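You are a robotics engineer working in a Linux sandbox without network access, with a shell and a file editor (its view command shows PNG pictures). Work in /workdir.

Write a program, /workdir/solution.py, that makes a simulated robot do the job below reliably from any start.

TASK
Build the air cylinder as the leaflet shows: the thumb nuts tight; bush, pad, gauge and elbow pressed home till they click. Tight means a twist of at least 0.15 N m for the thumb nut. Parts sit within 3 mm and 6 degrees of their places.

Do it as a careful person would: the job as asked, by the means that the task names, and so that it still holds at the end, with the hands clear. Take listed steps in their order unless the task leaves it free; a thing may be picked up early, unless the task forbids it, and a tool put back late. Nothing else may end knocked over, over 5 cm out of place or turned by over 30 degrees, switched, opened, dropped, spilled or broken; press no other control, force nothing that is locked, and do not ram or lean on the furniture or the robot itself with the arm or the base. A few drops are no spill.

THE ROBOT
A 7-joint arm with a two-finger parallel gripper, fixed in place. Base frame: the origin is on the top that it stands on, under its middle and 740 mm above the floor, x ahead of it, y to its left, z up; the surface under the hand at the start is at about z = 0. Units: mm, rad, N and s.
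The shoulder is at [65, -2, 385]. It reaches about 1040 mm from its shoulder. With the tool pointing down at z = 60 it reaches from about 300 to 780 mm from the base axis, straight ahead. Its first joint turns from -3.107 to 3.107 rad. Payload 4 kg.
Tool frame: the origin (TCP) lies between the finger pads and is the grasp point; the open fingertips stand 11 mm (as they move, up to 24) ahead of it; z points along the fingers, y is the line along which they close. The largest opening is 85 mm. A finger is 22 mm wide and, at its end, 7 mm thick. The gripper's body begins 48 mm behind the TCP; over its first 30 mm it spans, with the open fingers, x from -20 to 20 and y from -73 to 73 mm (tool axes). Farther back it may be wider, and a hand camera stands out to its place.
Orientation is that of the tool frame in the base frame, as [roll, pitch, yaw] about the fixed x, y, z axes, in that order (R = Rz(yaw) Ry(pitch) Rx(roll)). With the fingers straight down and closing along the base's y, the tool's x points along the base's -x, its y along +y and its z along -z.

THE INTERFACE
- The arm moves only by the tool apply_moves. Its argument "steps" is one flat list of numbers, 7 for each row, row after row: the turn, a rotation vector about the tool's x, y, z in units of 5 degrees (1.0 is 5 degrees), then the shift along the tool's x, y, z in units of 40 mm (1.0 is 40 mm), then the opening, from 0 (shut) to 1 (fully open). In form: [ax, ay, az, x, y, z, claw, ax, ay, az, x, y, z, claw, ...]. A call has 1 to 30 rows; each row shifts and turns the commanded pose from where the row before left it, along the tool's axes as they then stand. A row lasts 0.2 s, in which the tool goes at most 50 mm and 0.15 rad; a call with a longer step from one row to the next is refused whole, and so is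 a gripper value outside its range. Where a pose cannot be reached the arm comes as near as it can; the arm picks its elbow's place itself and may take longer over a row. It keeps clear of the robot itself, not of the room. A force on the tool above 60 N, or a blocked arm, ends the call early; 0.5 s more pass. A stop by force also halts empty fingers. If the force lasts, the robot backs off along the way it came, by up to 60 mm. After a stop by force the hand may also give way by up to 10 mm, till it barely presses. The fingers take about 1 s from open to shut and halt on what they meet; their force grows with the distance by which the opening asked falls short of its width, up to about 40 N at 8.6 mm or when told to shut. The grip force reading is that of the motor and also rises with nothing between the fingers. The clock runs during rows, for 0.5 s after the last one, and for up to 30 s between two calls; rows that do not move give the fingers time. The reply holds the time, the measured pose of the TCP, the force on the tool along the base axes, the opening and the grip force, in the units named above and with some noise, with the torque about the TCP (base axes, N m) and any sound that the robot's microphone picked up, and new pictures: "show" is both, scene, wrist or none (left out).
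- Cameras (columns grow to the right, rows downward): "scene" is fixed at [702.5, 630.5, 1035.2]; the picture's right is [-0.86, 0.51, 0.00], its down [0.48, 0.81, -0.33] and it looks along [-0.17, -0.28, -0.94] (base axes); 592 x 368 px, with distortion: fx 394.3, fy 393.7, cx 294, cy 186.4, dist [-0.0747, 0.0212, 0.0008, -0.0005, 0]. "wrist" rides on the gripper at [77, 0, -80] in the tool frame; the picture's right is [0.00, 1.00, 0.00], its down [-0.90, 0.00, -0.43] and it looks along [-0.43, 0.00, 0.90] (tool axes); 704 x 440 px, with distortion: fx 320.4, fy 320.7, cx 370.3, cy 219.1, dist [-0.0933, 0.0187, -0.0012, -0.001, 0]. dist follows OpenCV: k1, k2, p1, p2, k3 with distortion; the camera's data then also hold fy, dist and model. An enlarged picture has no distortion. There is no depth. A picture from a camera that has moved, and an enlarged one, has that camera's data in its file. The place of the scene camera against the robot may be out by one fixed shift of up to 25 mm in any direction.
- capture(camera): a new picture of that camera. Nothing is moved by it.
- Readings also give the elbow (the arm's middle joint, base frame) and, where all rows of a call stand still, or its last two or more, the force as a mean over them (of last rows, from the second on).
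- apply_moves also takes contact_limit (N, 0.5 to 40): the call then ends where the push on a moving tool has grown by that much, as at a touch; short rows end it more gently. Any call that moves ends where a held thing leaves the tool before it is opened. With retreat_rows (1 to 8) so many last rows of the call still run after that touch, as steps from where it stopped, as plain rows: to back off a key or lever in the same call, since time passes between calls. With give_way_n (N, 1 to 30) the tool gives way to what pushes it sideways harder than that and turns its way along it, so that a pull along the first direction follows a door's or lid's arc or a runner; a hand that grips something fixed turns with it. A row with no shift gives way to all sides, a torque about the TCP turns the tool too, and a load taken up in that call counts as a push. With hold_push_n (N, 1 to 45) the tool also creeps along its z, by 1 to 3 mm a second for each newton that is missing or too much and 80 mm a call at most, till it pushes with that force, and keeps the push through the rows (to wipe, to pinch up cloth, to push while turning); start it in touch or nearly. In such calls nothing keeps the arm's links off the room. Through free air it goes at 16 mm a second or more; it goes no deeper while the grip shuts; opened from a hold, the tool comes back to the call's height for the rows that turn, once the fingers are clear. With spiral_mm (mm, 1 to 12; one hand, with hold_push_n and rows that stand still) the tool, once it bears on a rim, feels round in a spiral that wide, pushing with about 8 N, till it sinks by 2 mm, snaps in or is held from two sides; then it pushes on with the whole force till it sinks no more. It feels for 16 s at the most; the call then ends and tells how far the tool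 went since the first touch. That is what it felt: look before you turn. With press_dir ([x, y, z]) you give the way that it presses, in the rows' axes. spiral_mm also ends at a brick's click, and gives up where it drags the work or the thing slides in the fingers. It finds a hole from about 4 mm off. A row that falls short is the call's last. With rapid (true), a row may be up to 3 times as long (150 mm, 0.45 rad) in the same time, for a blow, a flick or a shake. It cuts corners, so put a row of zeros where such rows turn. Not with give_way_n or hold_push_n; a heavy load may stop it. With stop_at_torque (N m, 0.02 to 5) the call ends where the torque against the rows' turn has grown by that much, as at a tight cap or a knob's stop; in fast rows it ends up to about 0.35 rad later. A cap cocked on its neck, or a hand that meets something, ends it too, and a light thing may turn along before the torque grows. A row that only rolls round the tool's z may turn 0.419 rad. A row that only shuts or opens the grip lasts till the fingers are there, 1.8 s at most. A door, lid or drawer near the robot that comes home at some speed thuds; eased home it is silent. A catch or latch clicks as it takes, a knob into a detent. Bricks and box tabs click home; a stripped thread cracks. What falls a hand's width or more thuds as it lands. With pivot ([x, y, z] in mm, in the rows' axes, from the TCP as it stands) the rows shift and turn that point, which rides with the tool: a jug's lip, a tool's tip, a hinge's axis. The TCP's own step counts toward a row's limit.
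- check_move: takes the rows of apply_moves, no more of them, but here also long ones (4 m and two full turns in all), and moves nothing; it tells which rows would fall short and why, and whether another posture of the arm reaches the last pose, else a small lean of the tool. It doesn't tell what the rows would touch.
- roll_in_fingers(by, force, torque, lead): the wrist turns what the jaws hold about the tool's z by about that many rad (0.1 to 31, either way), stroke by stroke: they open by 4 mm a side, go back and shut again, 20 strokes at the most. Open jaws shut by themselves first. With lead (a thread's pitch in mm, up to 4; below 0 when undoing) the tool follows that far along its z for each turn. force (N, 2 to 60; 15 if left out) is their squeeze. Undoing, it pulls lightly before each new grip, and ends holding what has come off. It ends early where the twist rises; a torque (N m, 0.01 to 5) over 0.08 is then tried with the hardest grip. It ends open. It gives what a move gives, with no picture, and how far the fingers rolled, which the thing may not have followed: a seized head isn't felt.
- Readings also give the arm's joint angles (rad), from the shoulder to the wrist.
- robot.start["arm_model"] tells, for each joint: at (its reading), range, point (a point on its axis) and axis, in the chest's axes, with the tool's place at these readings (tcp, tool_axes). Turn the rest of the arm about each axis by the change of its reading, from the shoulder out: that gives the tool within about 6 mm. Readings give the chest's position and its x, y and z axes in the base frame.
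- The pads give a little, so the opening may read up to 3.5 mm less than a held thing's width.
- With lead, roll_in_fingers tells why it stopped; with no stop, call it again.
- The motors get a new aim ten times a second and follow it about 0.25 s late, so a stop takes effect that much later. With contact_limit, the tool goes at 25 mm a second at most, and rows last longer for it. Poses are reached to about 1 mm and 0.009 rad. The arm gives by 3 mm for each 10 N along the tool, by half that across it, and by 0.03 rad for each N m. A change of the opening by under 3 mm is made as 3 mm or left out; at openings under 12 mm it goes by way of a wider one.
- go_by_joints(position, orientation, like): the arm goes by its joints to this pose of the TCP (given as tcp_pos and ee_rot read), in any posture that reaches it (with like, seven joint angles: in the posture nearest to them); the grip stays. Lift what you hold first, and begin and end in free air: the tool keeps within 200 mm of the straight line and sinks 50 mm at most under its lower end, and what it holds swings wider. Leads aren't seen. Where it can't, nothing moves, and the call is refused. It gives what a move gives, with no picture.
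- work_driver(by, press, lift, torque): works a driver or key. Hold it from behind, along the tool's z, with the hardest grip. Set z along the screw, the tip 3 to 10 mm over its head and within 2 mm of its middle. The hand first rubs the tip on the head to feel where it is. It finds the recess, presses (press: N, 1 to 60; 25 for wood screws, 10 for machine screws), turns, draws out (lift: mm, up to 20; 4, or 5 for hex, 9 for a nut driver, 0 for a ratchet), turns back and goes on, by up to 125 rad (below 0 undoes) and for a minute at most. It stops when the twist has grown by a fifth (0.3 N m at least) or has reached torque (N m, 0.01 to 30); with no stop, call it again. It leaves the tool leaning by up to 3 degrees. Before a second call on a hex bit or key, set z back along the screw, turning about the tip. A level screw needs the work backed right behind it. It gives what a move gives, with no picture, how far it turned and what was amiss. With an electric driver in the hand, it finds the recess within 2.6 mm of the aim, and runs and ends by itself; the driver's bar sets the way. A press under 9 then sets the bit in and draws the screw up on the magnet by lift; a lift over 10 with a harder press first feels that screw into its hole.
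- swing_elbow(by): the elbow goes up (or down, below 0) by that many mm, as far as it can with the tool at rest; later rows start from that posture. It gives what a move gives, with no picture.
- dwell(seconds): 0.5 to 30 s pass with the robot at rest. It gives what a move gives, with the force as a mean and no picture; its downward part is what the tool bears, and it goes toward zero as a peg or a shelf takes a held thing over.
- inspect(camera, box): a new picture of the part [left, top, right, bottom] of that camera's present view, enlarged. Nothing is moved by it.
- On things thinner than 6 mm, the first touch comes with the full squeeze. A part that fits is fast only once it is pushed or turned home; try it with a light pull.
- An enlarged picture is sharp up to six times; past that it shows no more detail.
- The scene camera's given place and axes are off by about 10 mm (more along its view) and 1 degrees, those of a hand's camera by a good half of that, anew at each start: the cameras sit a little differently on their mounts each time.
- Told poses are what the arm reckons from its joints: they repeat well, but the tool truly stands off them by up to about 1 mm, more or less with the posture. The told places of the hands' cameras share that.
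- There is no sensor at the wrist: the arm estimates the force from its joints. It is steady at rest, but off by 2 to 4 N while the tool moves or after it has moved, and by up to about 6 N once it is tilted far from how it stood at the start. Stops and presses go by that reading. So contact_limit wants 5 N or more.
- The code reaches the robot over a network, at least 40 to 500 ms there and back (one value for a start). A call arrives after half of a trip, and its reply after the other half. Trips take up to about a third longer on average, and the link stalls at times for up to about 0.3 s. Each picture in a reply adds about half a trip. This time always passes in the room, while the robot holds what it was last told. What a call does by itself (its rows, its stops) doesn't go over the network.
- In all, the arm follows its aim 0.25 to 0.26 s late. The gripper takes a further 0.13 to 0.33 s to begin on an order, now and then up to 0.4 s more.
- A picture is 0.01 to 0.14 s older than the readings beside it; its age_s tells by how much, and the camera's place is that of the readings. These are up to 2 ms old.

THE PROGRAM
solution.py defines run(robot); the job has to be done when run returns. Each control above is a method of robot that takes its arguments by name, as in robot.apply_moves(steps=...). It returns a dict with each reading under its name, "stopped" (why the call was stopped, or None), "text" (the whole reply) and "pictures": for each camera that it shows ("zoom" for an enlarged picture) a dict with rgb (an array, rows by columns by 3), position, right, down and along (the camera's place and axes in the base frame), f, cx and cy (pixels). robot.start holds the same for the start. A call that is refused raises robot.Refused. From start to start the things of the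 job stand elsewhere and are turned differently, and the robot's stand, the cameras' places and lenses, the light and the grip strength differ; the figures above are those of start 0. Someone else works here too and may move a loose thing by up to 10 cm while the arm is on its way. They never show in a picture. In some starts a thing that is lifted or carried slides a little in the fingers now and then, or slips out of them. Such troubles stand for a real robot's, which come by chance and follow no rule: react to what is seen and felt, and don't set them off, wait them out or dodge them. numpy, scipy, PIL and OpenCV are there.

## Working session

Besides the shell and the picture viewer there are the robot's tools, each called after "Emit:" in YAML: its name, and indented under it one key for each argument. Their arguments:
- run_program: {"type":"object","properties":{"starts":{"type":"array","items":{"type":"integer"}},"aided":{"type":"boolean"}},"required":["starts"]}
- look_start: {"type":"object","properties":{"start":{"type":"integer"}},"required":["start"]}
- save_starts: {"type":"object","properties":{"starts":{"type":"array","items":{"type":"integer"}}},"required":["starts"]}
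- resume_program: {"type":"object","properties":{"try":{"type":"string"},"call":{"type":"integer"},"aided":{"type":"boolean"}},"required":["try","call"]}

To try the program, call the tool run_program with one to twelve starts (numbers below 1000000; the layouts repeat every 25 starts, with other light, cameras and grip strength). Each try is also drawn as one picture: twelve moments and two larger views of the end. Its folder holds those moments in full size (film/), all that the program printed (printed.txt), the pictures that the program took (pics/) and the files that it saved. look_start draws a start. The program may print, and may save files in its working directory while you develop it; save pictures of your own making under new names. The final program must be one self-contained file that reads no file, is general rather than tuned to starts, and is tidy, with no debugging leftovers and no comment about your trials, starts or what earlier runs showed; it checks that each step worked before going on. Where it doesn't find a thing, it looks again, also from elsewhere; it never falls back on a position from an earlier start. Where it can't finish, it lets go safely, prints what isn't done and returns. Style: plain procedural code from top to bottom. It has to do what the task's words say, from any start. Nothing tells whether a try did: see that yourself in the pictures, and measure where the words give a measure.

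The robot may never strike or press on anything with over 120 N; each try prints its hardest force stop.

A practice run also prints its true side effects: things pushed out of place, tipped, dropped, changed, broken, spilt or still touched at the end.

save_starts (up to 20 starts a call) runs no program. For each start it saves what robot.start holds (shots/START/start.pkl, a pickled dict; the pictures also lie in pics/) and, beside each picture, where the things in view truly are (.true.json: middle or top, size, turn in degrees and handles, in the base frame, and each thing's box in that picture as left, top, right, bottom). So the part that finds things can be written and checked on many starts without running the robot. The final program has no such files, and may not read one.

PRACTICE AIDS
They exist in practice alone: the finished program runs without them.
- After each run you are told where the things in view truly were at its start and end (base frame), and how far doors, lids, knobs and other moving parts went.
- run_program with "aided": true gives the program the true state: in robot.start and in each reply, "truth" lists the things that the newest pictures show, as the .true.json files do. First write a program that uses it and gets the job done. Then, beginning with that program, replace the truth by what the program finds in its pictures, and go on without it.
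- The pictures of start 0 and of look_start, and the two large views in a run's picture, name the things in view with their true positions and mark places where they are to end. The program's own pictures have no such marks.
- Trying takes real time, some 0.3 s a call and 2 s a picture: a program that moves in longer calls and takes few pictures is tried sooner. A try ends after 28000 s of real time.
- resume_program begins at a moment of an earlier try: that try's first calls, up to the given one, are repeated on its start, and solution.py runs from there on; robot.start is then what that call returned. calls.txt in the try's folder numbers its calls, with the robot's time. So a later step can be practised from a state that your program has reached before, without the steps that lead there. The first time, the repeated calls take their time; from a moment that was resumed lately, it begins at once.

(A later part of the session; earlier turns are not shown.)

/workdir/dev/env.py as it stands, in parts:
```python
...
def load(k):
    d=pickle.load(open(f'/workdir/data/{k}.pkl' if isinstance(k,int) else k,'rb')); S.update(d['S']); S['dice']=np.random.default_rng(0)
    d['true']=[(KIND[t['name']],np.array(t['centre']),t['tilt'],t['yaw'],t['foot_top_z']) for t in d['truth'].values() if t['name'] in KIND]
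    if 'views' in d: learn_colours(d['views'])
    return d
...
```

```bash
cd /workdir; cat > dev/el.sh <<'E'
f=runs/$1/log.txt; n=$(grep -n "$2" $f | head -1 | cut -d: -f1); tail -n +$n $f | grep -vE "no route|drift|lined|stroke|^ +(File|[a-z~])" | sed -E 's/; the commanded.*//; s/ low .*//; s/tcp_pos.*mean force/F/; s/torque.*finger_force: [0-9.]+//; s/ +/ /g; s/\.00//g' | cut -c1-${4:-110} | head -$3
E
sh dev/el.sh 029_start19 "locate elbow" 60 | grep -vE "locate|pick"; echo; sh dev/el.sh 029_start9 "locate elbow" 24 | grep -vE "locate|pick"; grep room runs/029_start13/log.txt | grep True; sh dev/el.sh 029_start13 "ports" 40 | grep -v "stock\|room" | head -12; cat runs/029_start17/log.txt | head -5
```

```text
[70 176s] at [488.3 197.9 17.9] tilt 91.70
[75 185s] gripped 37.20 of 37 off [ 1.2 -2.1 -0.9] 33.10
[79 194s] load elbow 0.78 0.83 shift [0.1 0.9 0.6] turn [-0.6 -0.8 0.2] w 37.20
[84 199s] room ring False
[84 199s] room bush False
[84 199s] room nut False
[84 199s] room piston False
[84 199s] room cap False
[84 199s] room pad False
[84 199s] room nut False
[84 199s] room spring False
[84 199s] room gauge False
[84 199s] room nut False
[84 199s] room nut False
[84 199s] room tube False
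[88 222s] at [712.5 105.3 -0.3] tilt 1.02
[88 222s] plan seat 1.61 [15, 15]
[93 233s] gripped 35.50 of 36 off [ 0.2 0.1 -0.6] 33.30
[99 245s] load gauge 0.77 0.78 shift [-0.8 0.7 -0. ] turn [0. 0.2 0. ] w 35.50
[103 249s] lowered to 28.92 of 19 off [ 1.4 -0.2] F [ 1.5 0.4 -0.9]
[106 251s] load gauge 0.77 0.77 shift [-0.1 0. 0.1] turn [ 0.1 -0.2 -0. ] w 35.50
[108 254s] lowered to 30.16 of 19 off [ 0.3 -0.5] F [ 0.3 -0.3 -1. ]
[109 257s] < apply_moves stopped in row 3: it sank and bears again, or is held from two sides
[109 257s] spiral to 21.31 off [ 2.1 -0.9] F: [-0.84, -1.21, 5.64] the tool went since the first touch: [1.1, 
[117 270s] touch [ 0.1 1.1 -1.1] [0. 1.2 0.7] room 3.42 slant 0
[118 274s] pressed [ 0.5 1.1 -2.5] F: [-10.6, -4.38, 37.02] heard: snap
[124 285s] check gauge 2 1.86 [-0.1 -0.2 1.1] [0.1 0.4 5.6]
[128 292s] at [ 540.1 -132.3 9.7] tilt 92.32
[128 292s] plan port 7.74 [47, 45]
[133 302s] gripped 26.90 of 28 off [-0. -0.3 -0. ] 32.30
[135 305s] < apply_moves stopped in row 4: the held thing left the tool
[136 309s] TROUBLE the elbow slipped out of the fingers
[138 312s] < apply_moves stopped in row 1: the held thing left the tool
[138 312s] TROUBLE the arm met something on its way
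[142 321s] at [ 603.8 -108.5 10.4] tilt 92.44
[146 329s] at [ 604.2 -109.1 11. ] tilt 96.74
[146 329s] plan bench 2.17 [10, 4]
[151 337s] gripped 37.20 of 37 off [-0.2 -0.1 -0. ] 32.70
[156 344s] load elbow 0.76 0.75 shift [ 2.4 0.6 -2.8] turn [ 0. 0.1 -0. ] w 37.20
[167 358s] at [562.6 -79.2 10.3] tilt 89.45
[167 358s] plan port 9.47 [30, 60]
[173 368s] at [562.7 -78.9 10. ] tilt 88.41
[173 368s] plan port 11.04 [30, 60]
[178 378s] < apply_moves stopped in row 1: the held thing left the tool
[178 378s] gripped 0 of 28 off [-0.4 0.6 0. ] 26.60
[184 386s] at [535. -66.1 10.2] tilt 93.32

[92 229s] at [ 569.3 -440.1 37. ] tilt 179.03
[92 229s] plan bench 4.48 [60, 26]
[98 249s] gripped 16.50 of 10 off [ 0.1 0.9 -1.1] 28.90
[104 262s] at [ 569.5 -440. 37.3] tilt 179.24
[104 262s] plan bench 5.94 [30, 59]
[109 272s] gripped 10.10 of 10 off [-0.1 0.3 -0.3] 29.10
[114 283s] load elbow 0.68 0.64 shift [-1.1 0.6 3.4] turn [-0.2 -4.2 0. ] w 10.10
[126 307s] at [ 377.5 -380.3 10.6] tilt 95.12
[126 307s] plan bench 1.87 [10, 4]
[131 317s] gripped 37.20 of 37 off [ 0.3 0. -0.3] 28.40
[135 322s] load elbow 0.72 0.70 shift [ 2.5 0.2 -3.1] turn [-0.2 3.2 -0.4] w 37.20
[144 338s] at [ 377.5 -376.7 10.3] tilt 90.29
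[144 338s] plan port 11.12 [31, 60]
[149 351s] gripped 26.30 of 28 off [ 0.1 -0.3 0.3] 28.80
[156 365s] load elbow 0.65 0.64 shift [0. 0.8 1.2] turn [-0.2 -2.4 -0. ] w 26.30
[158 369s] lowered to 22.82 of 19 off [ 0.1 -0.7] F [0.1 0.8 3.4]
[51 94s] room elbow True
[18 38s] ports 0.85 0.12
[55 132s] locate elbow 107 [0.9, 0.87, 0.84, 0.74]
[59 138s] locate elbow 340 [1.02, 1.02, 0.92, 0.78]
[59 138s] at [ 259. -397.8 18. ] tilt 90.05
[63 146s] locate elbow 107 [1.14, 1.13, 0.79, 0.68]
[63 146s] at [ 258.8 -397.7 18.1] tilt 89.49
[67 160s] locate gauge 104 [1.88, 1.85, 1.13]
[67 160s] at [ 401.3 -742.8 9.1] tilt 0.05
[67 160s] plan seat 2.01 [30, 30]
[70 169s] pick gauge agree 0.82 merit 0.80 shift [ 0.4 -0.7 -0.3] open 50
[73 174s] gripped 35.60 of 36 off [-0.7 -0.4 0.1] 32.90
[80 187s] load gauge 0.62 0.63 shift [ 0.2 0.9 -0.2] turn [-0.2 2. 0.2] w 35.60
[1 1s]     no route
[1 1s]     no route
[1 1s]     no route
[1 1s]     no route
[1 1s]     no route
```

```bash
cd /workdir; python3 - <<'E'
import pickle,glob,numpy as np
np.set_printoptions(suppress=True,precision=2,linewidth=150)
for k in range(25):
    f=f'shots/{k}/start.pkl'
    try: d=pickle.load(open(f,'rb'))
    except Exception as e: print(k,e); continue
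    j=np.array(d['joint angles'])
    if k in (0,1,2,12,17,22) or abs(j[2])>.5 or j[5]<.6: print(k,j,d['tcp_pos'],d['ee_rot'],d['elbow'])
E
grep -h "go_by" runs/0*_start22/log.txt | head -3 | cut -c1-150
```

```text
0 [ 1.19  0.37 -0.07  1.62  0.03  1.16  1.87] [199.8, 414.6, 342.7] [-3.141, 0.0, -3.142] [121.0, 137.1, 777.9]
1 [ 1.23  0.34 -0.06  1.54  0.02  1.27  1.85] [188.0, 419.6, 379.1] [3.14, 0.0, 3.14] [111.9, 128.9, 782.1]
2 [ 1.14  0.5   0.18  1.4  -0.09  1.25  2.19] [315.0, 428.6, 346.4] [3.142, 0.0, 3.141] [148.9, 180.9, 754.0]
3 [-0.65  0.81 -1.17  1.52  0.76  1.32  2.54] [543.2, -13.1, 294.7] [-3.141, 0.0, 3.142] [293.9, -190.0, 678.8]
7 [-0.45  0.72 -1.    1.52  0.63  1.25  2.49] [540.1, 59.0, 298.5] [-3.141, 0.0, -3.141] [304.9, -126.0, 703.1]
8 [-0.47  0.51 -0.93  1.56  0.41  1.28  2.62] [495.2, 58.1, 359.9] [3.14, 0.002, 3.14] [235.0, -97.1, 755.0]
12 [ 1.22  0.38 -0.1   1.62  0.04  1.15  1.82] [182.3, 422.2, 336.9] [-3.141, 0.0, 3.14] [118.0, 143.0, 776.0]
14 [-0.35  0.36 -0.8   1.67  0.27  1.23  2.64] [450.9, 91.6, 367.0] [3.142, 0.002, -3.142] [193.2, -57.0, 780.0]
15 [-0.47  0.55 -1.15  1.46  0.5   1.45  2.46] [486.0, 97.5, 402.9] [3.142, 0.0, -3.141] [248.2, -105.1, 747.0]
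16 [ 0.07  0.52 -0.59  1.53  0.3   1.19  2.42] [481.0, 205.4, 326.7] [3.141, 0.0, 3.141] [264.9, 8.1, 752.1]
17 [ 2.21 -0.74  1.53  1.71  0.75  1.5   2.37] [460.0, 4.3, 370.4] [-3.141, 0.002, 3.14] [237.1, -216.9, 699.0]
18 [-0.51  0.63 -0.93  1.43  0.5   1.33  2.7 ] [543.2, 11.9, 347.5] [-3.141, 0.0, -3.141] [268.9, -125.1, 728.0]
19 [-0.67  0.44 -1.12  1.6   0.41  1.35  2.64] [458.2, 37.4, 391.4] [3.142, -0.002, 3.14] [192.0, -116.0, 766.9]
20 [ 0.05  0.6  -0.6   1.51  0.36  1.14  2.42] [505.4, 199.8, 294.2] [-3.141, 0.0, 3.138] [294.9, 6.0, 733.9]
21 [ 0.3   0.42  0.95  1.66 -0.36  1.24 -2.42] [458.0, -147.4, 354.3] [3.141, 0.001, 3.141] [230.9, 44.1, 767.2]
22 [-2.27 -0.81 -1.35  1.62 -0.79  1.69 -2.25] [451.2, 3.0, 395.2] [3.141, 0.0, 3.141] [250.0, 242.1, 672.0]
23 [-0.38  0.39 -0.84  1.7   0.32  1.19  2.6 ] [451.2, 90.1, 350.7] [3.141, 0.002, -3.14] [203.0, -66.0, 774.9]
24 [-0.33  0.58 -0.89  1.42  0.45  1.35  2.56] [528.7, 92.3, 363.6] [3.141, 0.002, 3.141] [274.0, -81.0, 738.1]
```

```bash
cd /workdir && ls && wc -l src/*.py && cat src/p0_geo.py src/p1_things.py
```

```text
build.py
data
dev
pics
runs
shots
solution.py
src
start0
  211 src/p0_geo.py
   76 src/p1_things.py
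  279 src/p2_arm.py
  268 src/p3_see.py
  279 src/p4_find.py
  179 src/p5_plan.py
  322 src/p6_hand.py
  202 src/p9_run.py
 1816 total
"""Builds the air cylinder: finds the fixture and the parts with the hand camera, then fits them in the leaflet's order.

Lengths are in mm. A pose is a 4 x 4 matrix. A shape is a list of solids, each turned or drawn along its own z.
"""
import itertools

import cv2
import numpy as np
from scipy.spatial import cKDTree

X, Y, Z = np.eye(3)
PI = np.pi
S = {}


# ---------------------------------------------------------------- poses

def unit(v):
    return v / (np.linalg.norm(v, axis=-1, keepdims=True) + 1e-12)


def wrap(angle):
    return (angle + PI) % (2 * PI) - PI


def frame(at=(0, 0, 0), turn=(0, 0, 0)):
    """The pose at a point, turned by a rotation vector."""
    T = np.eye(4)
    T[:3, :3] = cv2.Rodrigues(np.array(turn, float))[0]
    T[:3, 3] = at
    return T


def spin(axis, angle):
    return frame(turn=axis * angle)


def turns(vectors):
    """Rotation matrices of many rotation vectors."""
    a = np.linalg.norm(vectors, axis=1)[:, None, None]
    K = np.cross(np.eye(3), unit(vectors)[:, None])
    return np.eye(3) + np.sin(a) * K + (1 - np.cos(a)) * K @ K


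def inv(T):
    U = np.eye(4)
    U[:3, :3] = T[:3, :3].T
    U[:3, 3] = -T[:3, :3].T @ T[:3, 3]
    return U


def apply(T, points):
    return np.asarray(points, float) @ T[:3, :3].T + T[:3, 3]


def turn_of(T):
    return cv2.Rodrigues(np.ascontiguousarray(T[:3, :3]))[0].ravel()


def angle_between(a, b):
    return np.arccos(np.clip(unit(a) @ unit(b), -1, 1))


def swing(a, b):
    """The shortest turn that takes direction a to direction b."""
    axis = np.cross(a, b)
    return spin(unit(axis) if np.linalg.norm(axis) > 1e-9 else X, angle_between(a, b))


def placed(T, at):
    U = T.copy()
    U[:3, 3] = at
    return U


def heading(v):
    return np.arctan2(v[1], v[0])


def circle(count):
    a = np.arange(count) * 2 * PI / count
    return np.c_[np.cos(a), np.sin(a), 0 * a]


# ---------------------------------------------------------------- shapes

def solid(colour, outer, bore=None, corners=None, at=(0, 0, 0), turn=(0, 0, 0)):
    """Outer and bore are lists of (z, radius). With corners it is a prism; with one outer pair, a flat mark."""
    return dict(colour=colour, outer=np.array(outer, float), bore=None if bore is None else np.array(bore, float),
                corners=None if corners is None else np.array(corners, float), pose=frame(at, turn))


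def block(colour, low, high, bore=None):
    (x0, y0, z0), (x1, y1, z1) = low, high
    return solid(colour, [(z0, 1), (z1, 1)], bore, [(x0, y0), (x1, y0), (x1, y1), (x0, y1)])


def moved(shape, T):
    return [dict(s, pose=T @ s['pose']) for s in shape]


def sides(s):
    return zip(s['corners'], np.roll(s['corners'], -1, 0))


def inside(s, P, margin=0.0):
    """Which of the points, given in the solid's own frame, lie in it."""
    z, rho = P[..., 2], np.hypot(P[..., 0], P[..., 1])
    ok = (z > s['outer'][0, 0] + margin) & (z < s['outer'][-1, 0] - margin)
    if s['corners'] is None:
        ok &= rho < np.interp(z, *s['outer'].T) - margin
    else:
        for a, b in sides(s):
            n = unit(np.array([b[1] - a[1], a[0] - b[0]]))
            ok &= P[..., 0] * n[0] + P[..., 1] * n[1] < a @ n - margin
    if s['bore'] is not None:
        ok &= rho > np.interp(z, *s['bore'].T) + margin
    return ok


def bounds(s):
    c = s['outer'][:, 1].max() * np.array([[-1, -1], [1, 1]]) if s['corners'] is None else s['corners']
    return np.r_[c.min(0), s['outer'][0, 0]], np.r_[c.max(0), s['outer'][-1, 0]]


def hidden(shape, P, eye):
    """Which of the points the shape hides from the eye."""
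    out = np.zeros(len(P), bool)
    for s in shape:
        if s['colour'] in SEE_THROUGH or len(s['outer']) == 1:
            continue
        U = inv(s['pose'])
        p = apply(U, P)
        d = unit(apply(U, eye) - p) + 1e-9
        a, b = ((end - p) / d for end in bounds(s))
        near, far = np.minimum(a, b).max(1).clip(0), np.maximum(a, b).min(1)
        k = np.flatnonzero((far > near + 0.2) & ~out)
        if len(k):
            t = near[k, None] + (far - near)[k, None] * np.linspace(0.2, 0.99, 12) ** 2
            out[k] = inside(s, p[k, None] + t[..., None] * d[k, None], 0.08).any(1)
    return out


def spread(a, b, step):
    """Evenly spaced points between a and b."""
    n = max(1, round(np.linalg.norm(b - a) / step))
    return a + np.outer((np.arange(n) + 0.5) / n, b - a)


def outline(shape, eye, step, screens=()):
    """Points on the edges that the eye sees, and the edges' directions there."""
    points, tangents = [], []
    for s in shape:
        eye_here, outer = apply(inv(s['pose']), eye), s['outer']
        rings, lines = [] if s['bore'] is None else list(s['bore']), []
        if s['corners'] is None:
            rings += list(outer)
            for (z0, r0), (z1, r1) in zip(outer, outer[1:]):
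                c = (r0 + (r1 - r0) / (z1 - z0) * (eye_here[2] - z0)) / (np.hypot(*eye_here[:2]) + 1e-9)
                if z1 - z0 > 2.5 and abs(c) < 1:
                    for a in heading(eye_here) + np.arccos(c) * np.array([-1, 1]):
                        out = np.array([np.cos(a), np.sin(a), 0])
                        lines.append((r0 * out + z0 * Z, r1 * out + z1 * Z))
        else:
            for a, b in sides(s):
                lines += [(np.r_[a, z], np.r_[b, z]) for z in outer[:, 0]]
                lines.append((np.r_[a, outer[0, 0]], np.r_[a, outer[-1, 0]]))
        pieces = [(spread(a, b, step), unit(b - a)) for a, b in lines]
        for z, r in rings:
            out = circle(max(8, int(2 * PI * r / step)))
            pieces.append((r * out + z * Z, out[:, [1, 0, 2]] * [-1, 1, 0]))
        points.append(apply(s['pose'], np.vstack([p for p, _ in pieces])))
        tangents.append(np.vstack([d + 0 * p for p, d in pieces]) @ s['pose'][:3, :3].T)
    points, tangents = np.vstack(points), np.vstack(tangents)
    seen = ~hidden([*shape, *screens], points, eye)
    return points[seen], tangents[seen]


def skin(shape, step):
    """Points about a step apart on the shape's surface, with their normals and the number of their solid."""
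    rows = []
    for number, s in enumerate(shape):
        if len(s['outer']) == 1:
            continue
        pieces = []
        if s['corners'] is None:
            bore = s['outer'][[0, -1]] * [1, 0] if s['bore'] is None else s['bore']
            profile = np.vstack([s['outer'], bore[::-1], s['outer'][:1]])
            for a, b in zip(profile, profile[1:]):
                dz, dr = unit(b - a)
                for z, r in spread(a, b, step):
                    if r > 0 and np.linalg.norm(b - a) > 0.3 * step:
                        out = circle(max(6, int(2 * PI * r / step)))
                        pieces.append((r * out + z * Z, dz * out - dr * Z))
        else:
            low, high = bounds(s)
            for a, b in sides(s):
                for z in spread(low[2:], high[2:], step):
                    pieces.append((spread(np.r_[a, z], np.r_[b, z], step), unit(np.cross(np.r_[b - a, 0], Z))))
            xs, ys = (spread(low[i:i + 1], high[i:i + 1], step) for i in (0, 1))
            sheet = np.stack(np.meshgrid(xs, ys, (low[2] + high[2]) / 2), -1).reshape(-1, 3)
            sheet = sheet[inside(s, sheet)] * [1, 1, 0]
            pieces += [(sheet + low[2] * Z, -Z), (sheet + high[2] * Z, Z)]
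        for p, n in pieces:
            rows.append(np.c_[apply(s['pose'], p), (n + 0 * p) @ s['pose'][:3, :3].T, np.full(len(p), number)])
    rows = np.vstack(rows)
    for s in shape:
        rows = rows[~inside(s, apply(inv(s['pose']), rows[:, :3] + 0.2 * rows[:, 3:6]))]
    return rows[:, :3], rows[:, 3:6], rows[:, 6].astype(int)


# ---------------------------------------------------------------- the things of the job

SEE_THROUGH = ('glass', 'wire')
RODS = [(-31, -31), (31, 31), (31, -31), (-31, 31)]
HEXAGON = circle(6)[:, [1, 0]][::-1]
FORWARD = dict(at=(0, 0, 27.7), turn=(PI / 2, 0, 0))

# Each shape stands as in the finished cylinder, with its foot at z = 0. The fixture's y points to the leaflet.
SHAPES = dict(
    fixture=[block('board', (-97, -52, 0), (97, 52, 8)), block('steel', (-39, -39, 8), (39, 39, 30)),
             block('steel', (-92, -14.8, 8), (-39, 14.8, 30)), block('steel', (39, -14.8, 8), (92, 14.8, 30)),
             solid('steel', [(31.5, 22.6), (34, 22.6), (36, 20.4)]),
             solid('black', [(30, 4.5)], at=(-76, 0, 0)), solid('black', [(30, 5.5)], at=(76, 0, 0)),
             *[solid('steel', [(30, 2.8), (124.8, 2.8), (126.3, 2)], at=(x, y, 0)) for x, y in RODS],
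             *[solid('steel', [(8.8, 5.5)], at=(x, y, 0)) for x in (-84, 84) for y in (-38, 38)]],
    barrel=[solid('glass', [(0, 27), (70, 27)], [(0, 24), (70, 24)])],
    piston=[solid('steel', [(0, 21), (1, 21.8), (4, 21.8)]), solid('black', [(4, 22.5), (9.5, 22.5)]),
            solid('steel', [(9.5, 21.8), (14, 21.8)]), solid('steel', [(14, 6), (121, 6), (122, 5)]),
            solid('steel', [(122, 4), (129.7, 4), (131, 2.7)])],
    tube=[solid('blue', [(0, 11), (1.3, 12.4), (18.7, 12.4), (20, 11)], [(0, 7.7), (1.2, 6.5), (18.8, 6.5), (20, 7.7)])],
    ring=[solid('orange', [(0, 10.5), (1, 11.5), (9, 11.5), (10, 10.5)], [(0, 7.7), (1.2, 6.5), (8.8, 6.5), (10, 7.7)])],
    spring=[solid('wire', [(1.2, 15.9), (41.6, 15.9)], [(1.2, 13.9), (41.6, 13.9)])],
    cap=[solid('red', [(0, 20.4), (2, 22.6), (6, 22.6)], [(0, 9.2), (6, 9.2)]),
         block('red', (-40, -40, 6), (40, 40, 22), [(6, 9.2), (22, 9.2)]),
         solid('red', [(22, 15), (34, 15)], [(22, 9.2), (33, 9.2), (34, 10.3)]),
         *[solid('black', [(22, 3.8)], at=(x, y, 0)) for x, y in RODS]],
    nut=[solid('brass', [(0, 7), (9.5, 7)], [(0, 4.5), (1.2, 3.3), (9.5, 3.3)]),
         solid('brass', [(9.5, 11.1), (20, 11), (21, 10.1)], [(9.5, 3.4), (21, 3.4)])],
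    bush=[solid('brass', [(0, 8), (1, 9), (16.3, 9)], [(0, 7.5), (1, 6.5), (16.3, 6.5)]),
          solid('brass', [(16.3, 14), (24, 14), (25, 13)], [(16.3, 6.5), (25, 6.7)])],
    pad=[solid('black', [(0, 9), (10.5, 9)], [(0, 4.2), (10.5, 4.2)]),
         solid('black', [(10.5, 15.8), (17.6, 16), (20, 13.5)])],
    gauge=[solid('brass', [(0, 3), (1, 4), (11, 4)]), solid('brass', [(11, 1), (18, 1)], corners=8 * HEXAGON),
           solid('black', [(18.8, 18), (33, 18)]), solid('white', [(33, 16.5), (34, 16.5)])],
    elbow=[solid('brass', [(0, 4), (1, 5), (11, 5)]), solid('brass', [(11, 1), (16, 1)], corners=9.3 * HEXAGON),
           solid('black', [(16, 8), (37, 8)]), solid('black', [(0, 6.5), (18, 6.5)], **FORWARD),
           solid('red', [(18, 6.2), (20, 6.2)], [(18, 3), (20, 3)], **FORWARD)])

ORDER = ['barrel', 'piston', 'tube', 'ring', 'spring', 'cap', 'nut', 'nut', 'nut', 'nut', 'bush', 'pad', 'gauge', 'elbow']

# The tilts, in degrees, at which each part comes to rest on a flat top, the usual ones more than once.
RESTS = dict(barrel=[0, 0, 0, 12, 90], piston=[0, 0, 98], tube=[0, 0, 0, 90], ring=[0, 0, 35, 90], spring=[0, 0, 90],
             cap=[0, 0, 0, 0, 0, 180], nut=[0, 0, 90, 180], bush=[0, 0, 90, 180], pad=[0, 0, 90, 180],
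             gauge=[0, 0, 90, 180], elbow=[90, 94, 159, 180])

# Where the pads may press on a part: width, stretch of its axis, and the frame along whose y they close.
PLAIN = np.eye(4)
GRIPS = dict(barrel=[(54, 0, 70, PLAIN)], piston=[(12, 14, 121, PLAIN)], tube=[(24.6, 1, 19, PLAIN)],
             ring=[(23, 0.5, 9.5, PLAIN)], spring=[(32.6, 1, 42, PLAIN)],
             cap=[(30, 22, 34, spin(Z, a)) for a in (0, PI / 6, PI / 3)],
             nut=[(22.2, 10, 20.5, PLAIN)], bush=[(28, 16, 25, PLAIN), (18, 1, 16, PLAIN)], pad=[(32, 10, 18, PLAIN)],
             gauge=[(36, 18, 34, PLAIN)],
             elbow=[(28, 22, 33.5, frame((0, -6, 0))),
                    *[(16, 17, 37, spin(Z, PI / 2 + a)) for a in (0, -0.5, 0.5)],
                    *[(13, 9, 20, frame(**FORWARD) @ spin(Z, a)) for a in (0, -0.4, 0.4)],
                    *[(10, 1, 11, spin(Z, a)) for a in (0, -0.4, 0.4)],
                    *[(37, -4, 4, frame((0, 0, 18.5), Z * a) @ spin(X, PI / 2)) for a in (0, PI / 2)]])

# Heights of a part's foot over the table: where it arrives, where it enters, where it is let go and where it ends.
HEIGHTS = dict(barrel=(140, 36, 30, 30), piston=(140, 100, 36, 36), tube=(178, 167, 91, 50), ring=(178, 167, 100, 70),
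               spring=(178, 167, 69, 50), cap=(180, 121, 94, 94), nut=(138, 126.3, 116, 116), bush=(178, 167, 112, 112),
               pad=(178, 167, 158, 158), gauge=(44, 30, 19, 19), elbow=(44, 30, 19, 19))
ENGAGED = dict(nut=127.5, bush=122, pad=165.3, gauge=28, elbow=28)
EITHER_END_UP = ('barrel', 'tube', 'ring', 'spring')
PRESSED = ('bush', 'pad', 'gauge', 'elbow')

# The nuts' thread: its pitch, the turns that bring a nut almost onto the cap, and the twist (N m) taken for tight.
PITCH, FREE_TURNS, TIGHT = 1.0, 5.9, 0.18

# The leaflet and the wall in the fixture's frame; the robot's stand and column in the base frame.
LEAFLET = [solid('white', [(-170, 1), (170, 1)], corners=[(0, 232), (0, 400), (-275, 400), (-275, 335)],
                 turn=(0, PI / 2, 0))]
STAND = [block('black', (-90, -145, 96), (135, 212, 145)), solid('black', [(0, 125), (20, 125)]),
         solid('black', [(20, 60), (96, 60)], at=(0, 0, 0)), solid('white', [(145, 60), (440, 60)], at=(60, 0, 0))]
```

```bash
cd /workdir && cat src/p2_arm.py
```

```text
# ---------------------------------------------------------------- the arm

SHOULDER = np.array([60.0, 0, 385])
UPPER_ARM, FOREARM, WRIST_TO_TCP = 420.8, 314.3, 309.5
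WIDEST = 85.0
DOWN = spin(X, PI)


def call(control, **arguments):
    """Uses one of the robot's controls and keeps the readings."""
    reply = getattr(S['robot'], control)(**arguments)
    if 'tcp_pos' in reply:
        take_readings(reply)
    S['heard'] += reply['text'].partition('heard:')[2]
    return reply


def take_readings(reply):
    roll, pitch, yaw = reply['ee_rot']
    S['tool'] = frame(reply['tcp_pos'], Z * yaw) @ spin(Y, pitch) @ spin(X, roll)
    S['width'], S['force'] = reply['grip_width'], np.array(reply['wrist_force'], float)
    S['joints'] = np.array(reply['joint angles'], float)


def postures(poses):
    """For each tool pose, with the elbow upright: how awkward it is (infinite if out of reach), and the wrist's roll."""
    poses = np.asarray(poses).reshape(-1, 4, 4)
    w = (poses[:, :3, 3] - WRIST_TO_TCP * poses[:, :3, 2] - SHOULDER).T
    span, out = np.linalg.norm(w, axis=0), np.hypot(w[0], w[1])
    bend = np.arccos(((span ** 2 - UPPER_ARM ** 2 - FOREARM ** 2) / (2 * UPPER_ARM * FOREARM)).clip(-1, 1))
    lean = np.arctan2(out, w[2]) - np.arctan2(FOREARM * np.sin(bend), UPPER_ARM + FOREARM * np.cos(bend))
    M = turns(np.outer(-lean - bend, Y)) @ turns(np.outer(-heading(w), Z)) @ poses[:, :3, :3]
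    swivel, pitch, roll = abs(heading(M[:, :2, 2].T)), np.arccos(M[:, 2, 2].clip(-1, 1)), np.arctan2(M[:, 2, 1], M[:, 2, 0])
    fine = ((262 < span) & (span < 722) & (out > 170) & (abs(heading(w)) < 2.9) & (lean > 0.1)
            & (0.25 < pitch) & (pitch < 1.95) & (swivel < 2.7) & (abs(roll) < 2.9))
    return np.where(fine, 1.5 * (swivel - 1.6).clip(0), np.inf), roll


def links(joints):
    """The tool's pose, and a point on and the direction of each joint's axis."""
    model, T, points, axes = S['arm'], frame(SHOULDER * Z), [], []
    for point, axis, change in zip(np.array(model['point']), unit(np.array(model['axis'])), joints - model['at']):
        points.append(apply(T, point))
        axes.append(T[:3, :3] @ axis)
        R = spin(axis, change)
        T = T @ placed(R, point - R[:3, :3] @ point)
    tool = frame(model['tcp'])
    tool[:3, :3] = np.transpose(model['tool_axes'])
    return T @ tool, np.array(points), np.array(axes)


def arm_follows(way):
    """Whether the arm, going the way with the least joint motion, keeps within its joints' ranges and its elbow clear."""
    joints, now, (low, high) = S['joints'], S['joints'], np.transpose(S['arm']['range'])
    for goal in way:
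        for _ in range(2):
            T, points, axes = links(joints)
            J = np.c_[np.cross(axes, T[:3, 3] - points), axes].T
            step = J.T @ np.linalg.solve(J @ J.T + 1e-6 * np.eye(6), np.r_[(goal - T)[:3, 3], turn_of(goal @ inv(T))])
            joints = joints + step
        if (joints < low + 0.05).any() or (joints > high - 0.05).any() or abs(step).max() > 0.05:
            return False
        if abs(joints[2]) > max(1.3, abs(now[2]) + 0.1) or joints[5] * np.sign(now[5]) < min(0.2, abs(now[5]) - 0.05):
            return False
        if min(((S['room'] - p) ** 2).sum(1).min() for p in (points[3], (points[3] + points[5]) / 2)) < 85 ** 2:
            return False
    return True


def fingertip(width):
    """How far the fingertips stand ahead of the TCP at this opening."""
    return np.sqrt(57.5 ** 2 - (width / 2 - 5.7) ** 2) - 33.1


def hand_boxes(width):
    """The hand as (low, high) corners in the tool frame; the first two boxes are the pads."""
    tip, h = fingertip(width), width / 2
    fingers = [(11, h, h + 6.8, tip - 37.5, tip), (8, h + 6, h + 13, tip - 42, tip - 6),
               (13.5, h, h + 22, tip - 50, tip - 40), (13.5, np.clip(7, h - 9, h), h + 32, tip - 64, tip - 44),
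               (20, 7, h + 32 + 0.22 * (WIDEST - width), -64, tip - 58)]
    boxes = [box for x, y0, y1, z0, z1 in fingers
             for box in ([(-x, y0, z0), (x, y1, z1)], [(-x, -y1, z0), (x, -y0, z1)])]
    body = 62 + 0.14 * width
    return np.array(boxes + [[(-20, -body, -103), (20, body, -48)], [(-38, -38, -145), (38, 38, -90)],
                             [(-56, -14, -126), (-30, 14, -86)], [(35, -15, -125), (96, 15, -78)],
                             [(25, -50, -172), (77, 50, -140)], [(-46, -46, -360), (46, 46, -140)]], float)


def gap(T, boxes, points):
    """The least distance, up to 40, from boxes that ride on the pose T to the points."""
    P = apply(inv(T), points)
    P = P[((P > boxes[:, 0].min(0) - 40) & (P < boxes[:, 1].max(0) + 40)).all(1)].astype(np.float32)
    least = 40.0
    for low, high in boxes.astype(np.float32) if len(P) else ():
        d = np.maximum(low - P, P - high)
        least = min(least, (np.linalg.norm(d.clip(0), axis=1) + d.max(1).clip(None, 0)).min())
    return least


def clearance(T, boxes, points):
    """The same, with the table taken into account."""
    lowest = T[2, 3] + (boxes * T[2, :3]).min(1).sum(1).min()
    return min(lowest - S['table'], gap(T, boxes, points))


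def between(A, B, count):
    """Poses along the straight way from A (left out) to B."""
    turn = turn_of(inv(A) @ B)
    return [placed(A @ frame(turn=turn * t), A[:3, 3] + t * (B[:3, 3] - A[:3, 3]))
            for t in np.arange(1, count + 1) / count]


def follow(poses, opening=None, stride=40, rest=0, **options):
    """Takes the tool through the poses; returns why it stopped early, or None."""
    S['opening'] = S['opening'] if opening is None else float(np.clip(opening, 0, WIDEST))
    claw, rows, here = S['opening'] / WIDEST, [], S['tool']
    for goal in poses:
        step = inv(here) @ goal
        count = int(max(np.linalg.norm(step[:3, 3]) / stride, np.linalg.norm(turn_of(step)) / 0.13)) + 1
        for pose in between(here, goal, count):
            step, here = inv(here) @ pose, pose
            rows.append([*np.degrees(turn_of(step)) / 5, *step[:3, 3] / 40, claw])
    rows += [[0, 0, 0, 0, 0, 0, claw]] * rest
    for i in range(0, len(rows), 30):
        stopped = call('apply_moves', steps=[float(x) for row in rows[i:i + 30] for x in row], **options)['stopped']
        if S['held'] and (S['width'] < S['held']['width'] - 4 or 'left the tool' in (stopped or '')):
            lose_load()
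        if stopped:
            return stopped
    return None


def lose_load():
    """Notes that the held part has fallen, and opens the fingers."""
    thing, S['held'] = S['held'], None
    T = S['tool'] @ thing['grip']
    thing['pose'] = placed(T, T[:3, 3] * (1, 1, 0))
    call('dwell', seconds=3)
    raise RuntimeError(f"the {thing['kind']} slipped out of the fingers")


def polar(T, roll):
    """A pose as bearing, radius and height about the first joint, lean (two numbers) and twist."""
    at = T[:3, 3] - SHOULDER * X
    R = spin(Z, -heading(at)) @ T
    lean = swing(-Z, R[:3, 2])
    twist = heading((inv(lean) @ R)[:3, 0])
    return np.array([heading(at), np.hypot(at[0], at[1]), at[2], *turn_of(lean)[:2], roll + wrap(twist - roll)])


def from_polar(c):
    return frame(SHOULDER * X, Z * c[0]) @ frame((c[1], 0, c[2]), (c[3], c[4], 0)) @ spin(Z, c[5]) @ DOWN


def lifted(c, top):
    """A polar pose raised to a height, and leant outward as far as the arm's reach then needs."""
    over = np.r_[c[:2], max(c[2], top), c[3:]]
    while top > c[2] and over[4] > -1.2 and np.linalg.norm(apply(from_polar(over), -WRIST_TO_TCP * Z) - SHOULDER) > 712:
        over[4] -= 0.05
    return over


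def way_out(T, length, boxes, points):
    """The roomiest straight way of a length from a cramped pose, that pose included."""
    directions = [Z, -T[:3, 2], *[unit(Z + slope * out) for slope in (0.4, 1.2) for out in circle(8)]]
    ways = [between(T, frame(length * d) @ T, length // 10) for d in directions] if length else [[]]
    rooms = [np.array([clearance(U, boxes, points) for U in way]) for way in ways]
    least = min(2, clearance(T, boxes, points) - 0.5)
    merits = [room.clip(None, 20).sum() if (room > least).all() else -np.inf for room in rooms]
    return [T] + (ways[np.argmax(merits)] if max(merits) > -np.inf else [])


def route(first, last, boxes, points, onward):
    """The lowest free way (up, across and down) that joins two ways, such that the arm can go on through further poses."""
    start, goal = first[-1], last[0]
    a, b = polar(start, S['joints'][6]), polar(goal, S['joints'][6])
    twists = [b[5] + k * 2 * PI for k in (0, -1, 1) if abs(b[5] + k * 2 * PI) < 4.2]
    ends = [(T, min(0.6 * room, room - 0.5)) for T in (start, goal) for room in [clearance(T, boxes, points)]]

    def free(T):
        away = [room + 0.25 * np.linalg.norm((T - end)[:2, 3]) + 30 * np.linalg.norm((T - end)[:3, :3]) for end, room in ends]
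        return clearance(T, boxes, points) > min(18, *away)

    low, high = sorted((a[2], b[2]))
    tops = [low, *[top for top in (low + 60, low + 120, low + 180) if top < high - 20], *high + np.array([0, 30, 60, 100, 150, 220, 300])]
    for twist, top in itertools.product(twists, tops):
        b[5] = twist
        corners = [a, lifted(a, top), lifted(b, top), b]
        way = []
        for c, d in zip(corners, corners[1:]):
            length = np.abs(d - c) * [max(c[1], d[1]), 1, 1, 300, 300, 200]
            count = int(np.linalg.norm(length) / 22) + (length.max() > 1e-6)
            way += [from_polar(c + (d - c) * (i + 1) / count) for i in range(count)]
        whole = first[1:] + way + last[1:]
        if all(map(free, way[len(way) // 2:] + way[:len(way) // 2])) and arm_follows(whole + onward):
            return whole
    return None


def thin_out(way, stride):
    """Drops poses that lie so close to their neighbours that one row can cover them."""
    kept = [S['tool']]
    for T, after in zip(way, way[1:]):
        step, on = inv(kept[-1]) @ after, after[:3, 3] - T[:3, 3]
        if (np.linalg.norm(step[:3, 3]) > stride or np.linalg.norm(turn_of(step)) > 0.129
                or angle_between(T[:3, 3] - kept[-1][:3, 3], on) > 0.5):
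            kept.append(T)
    return kept[1:] + way[-1:]


def load_boxes():
    """The hand as it is now, with what it holds."""
    boxes = hand_boxes(S['width'])
    if S['held']:
        P = apply(S['held']['grip'], cloud(S['held']['kind']))
        boxes = np.vstack([boxes, [[P.min(0), P.max(0)]]])
    return boxes


def travel(goal, opening=None, rest=1, then=None):
    """Takes the tool to the goal clear of everything known; returns whether it got there."""
    if S['swung']:
        S['swung'] = False
        call('swing_elbow', by=200)
    boxes = load_boxes() if opening is None else np.vstack([load_boxes(), hand_boxes(opening)[:10]])
    points = obstacles(goal[:3, 3])
    onward = [] if then is None else between(goal, then, 1 + int(np.linalg.norm((then - goal)[:3, 3]) / 20))
    for lead in (0, 60, 140) if clearance(S['tool'], boxes, points) < 25 or then is not None else (0,):
        way = route(way_out(S['tool'], lead, boxes, points), way_out(goal, lead, boxes, points)[::-1], boxes, points, onward)
        if way is not None:
            break
    else:
        note('    no route')
        return False
    stride = 30 if S['held'] else 46
    if follow(thin_out(way, stride), opening, stride + 1, rest):
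        raise RuntimeError('the arm met something on its way')
    S['swung'] = abs(np.sin(S['joints'][2])) > 0.6
    return np.linalg.norm((S['tool'] - goal)[:3, 3]) < 8


def reach(goal, opening=None, rest=1, then=None):
    """Travels to the goal, if need be by way of an upright posture."""
    if travel(goal, opening, rest, then):
        return True
    straighten_arm()
    return travel(goal, opening, rest, then)


def straighten_arm():
    """Goes to a high, open place in front of the fixture and sets the elbow upright there."""
    bearing = heading(apply(S['fixture'], (0, -100, 0)) - SHOULDER)
    for twist in (0, np.sign(S['joints'][6]), S['joints'][6]):
        T = from_polar([bearing, 470, 380, 0, 0, twist])
        if travel(T) or twist == S['joints'][6] and clearance(S['tool'], load_boxes(), obstacles(T[:3, 3])) > 39:
            like = [bearing, 0.45, 0, 1.35, 0, 1.33, twist]
            try:
                call('go_by_joints', position=T[:3, 3].tolist(), orientation=[PI, 0, float(heading(T[:3, 0]))],
                     like=[float(q) for q in like])
            except S['robot'].Refused:
                call('swing_elbow', by=200)
            return


def cloud(kind):
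    """Points on the surface of a thing, in its own frame."""
    if ('cloud', kind) not in S:
        S['cloud', kind] = skin(SHAPES[kind], 5 if kind == 'fixture' else 3.5)[0]
    return S['cloud', kind]


def obstacles(near, leave_out=None):
    """Points on everything that the hand has to keep clear of, set closest round one place."""
    P = np.vstack([S['room'], S['clutter'], *[apply(t['pose'], cloud(t['kind'])) for t in S['things']
                                              if t is not leave_out and t is not S['held']]])
    size = np.where(np.linalg.norm(P[:, :2] - near[:2], axis=1) < 75, 2, 11)
    return P[np.unique(P // size[:, None] @ [1e8, 1e4, 1] + size / 20, return_index=True)[1]]
```

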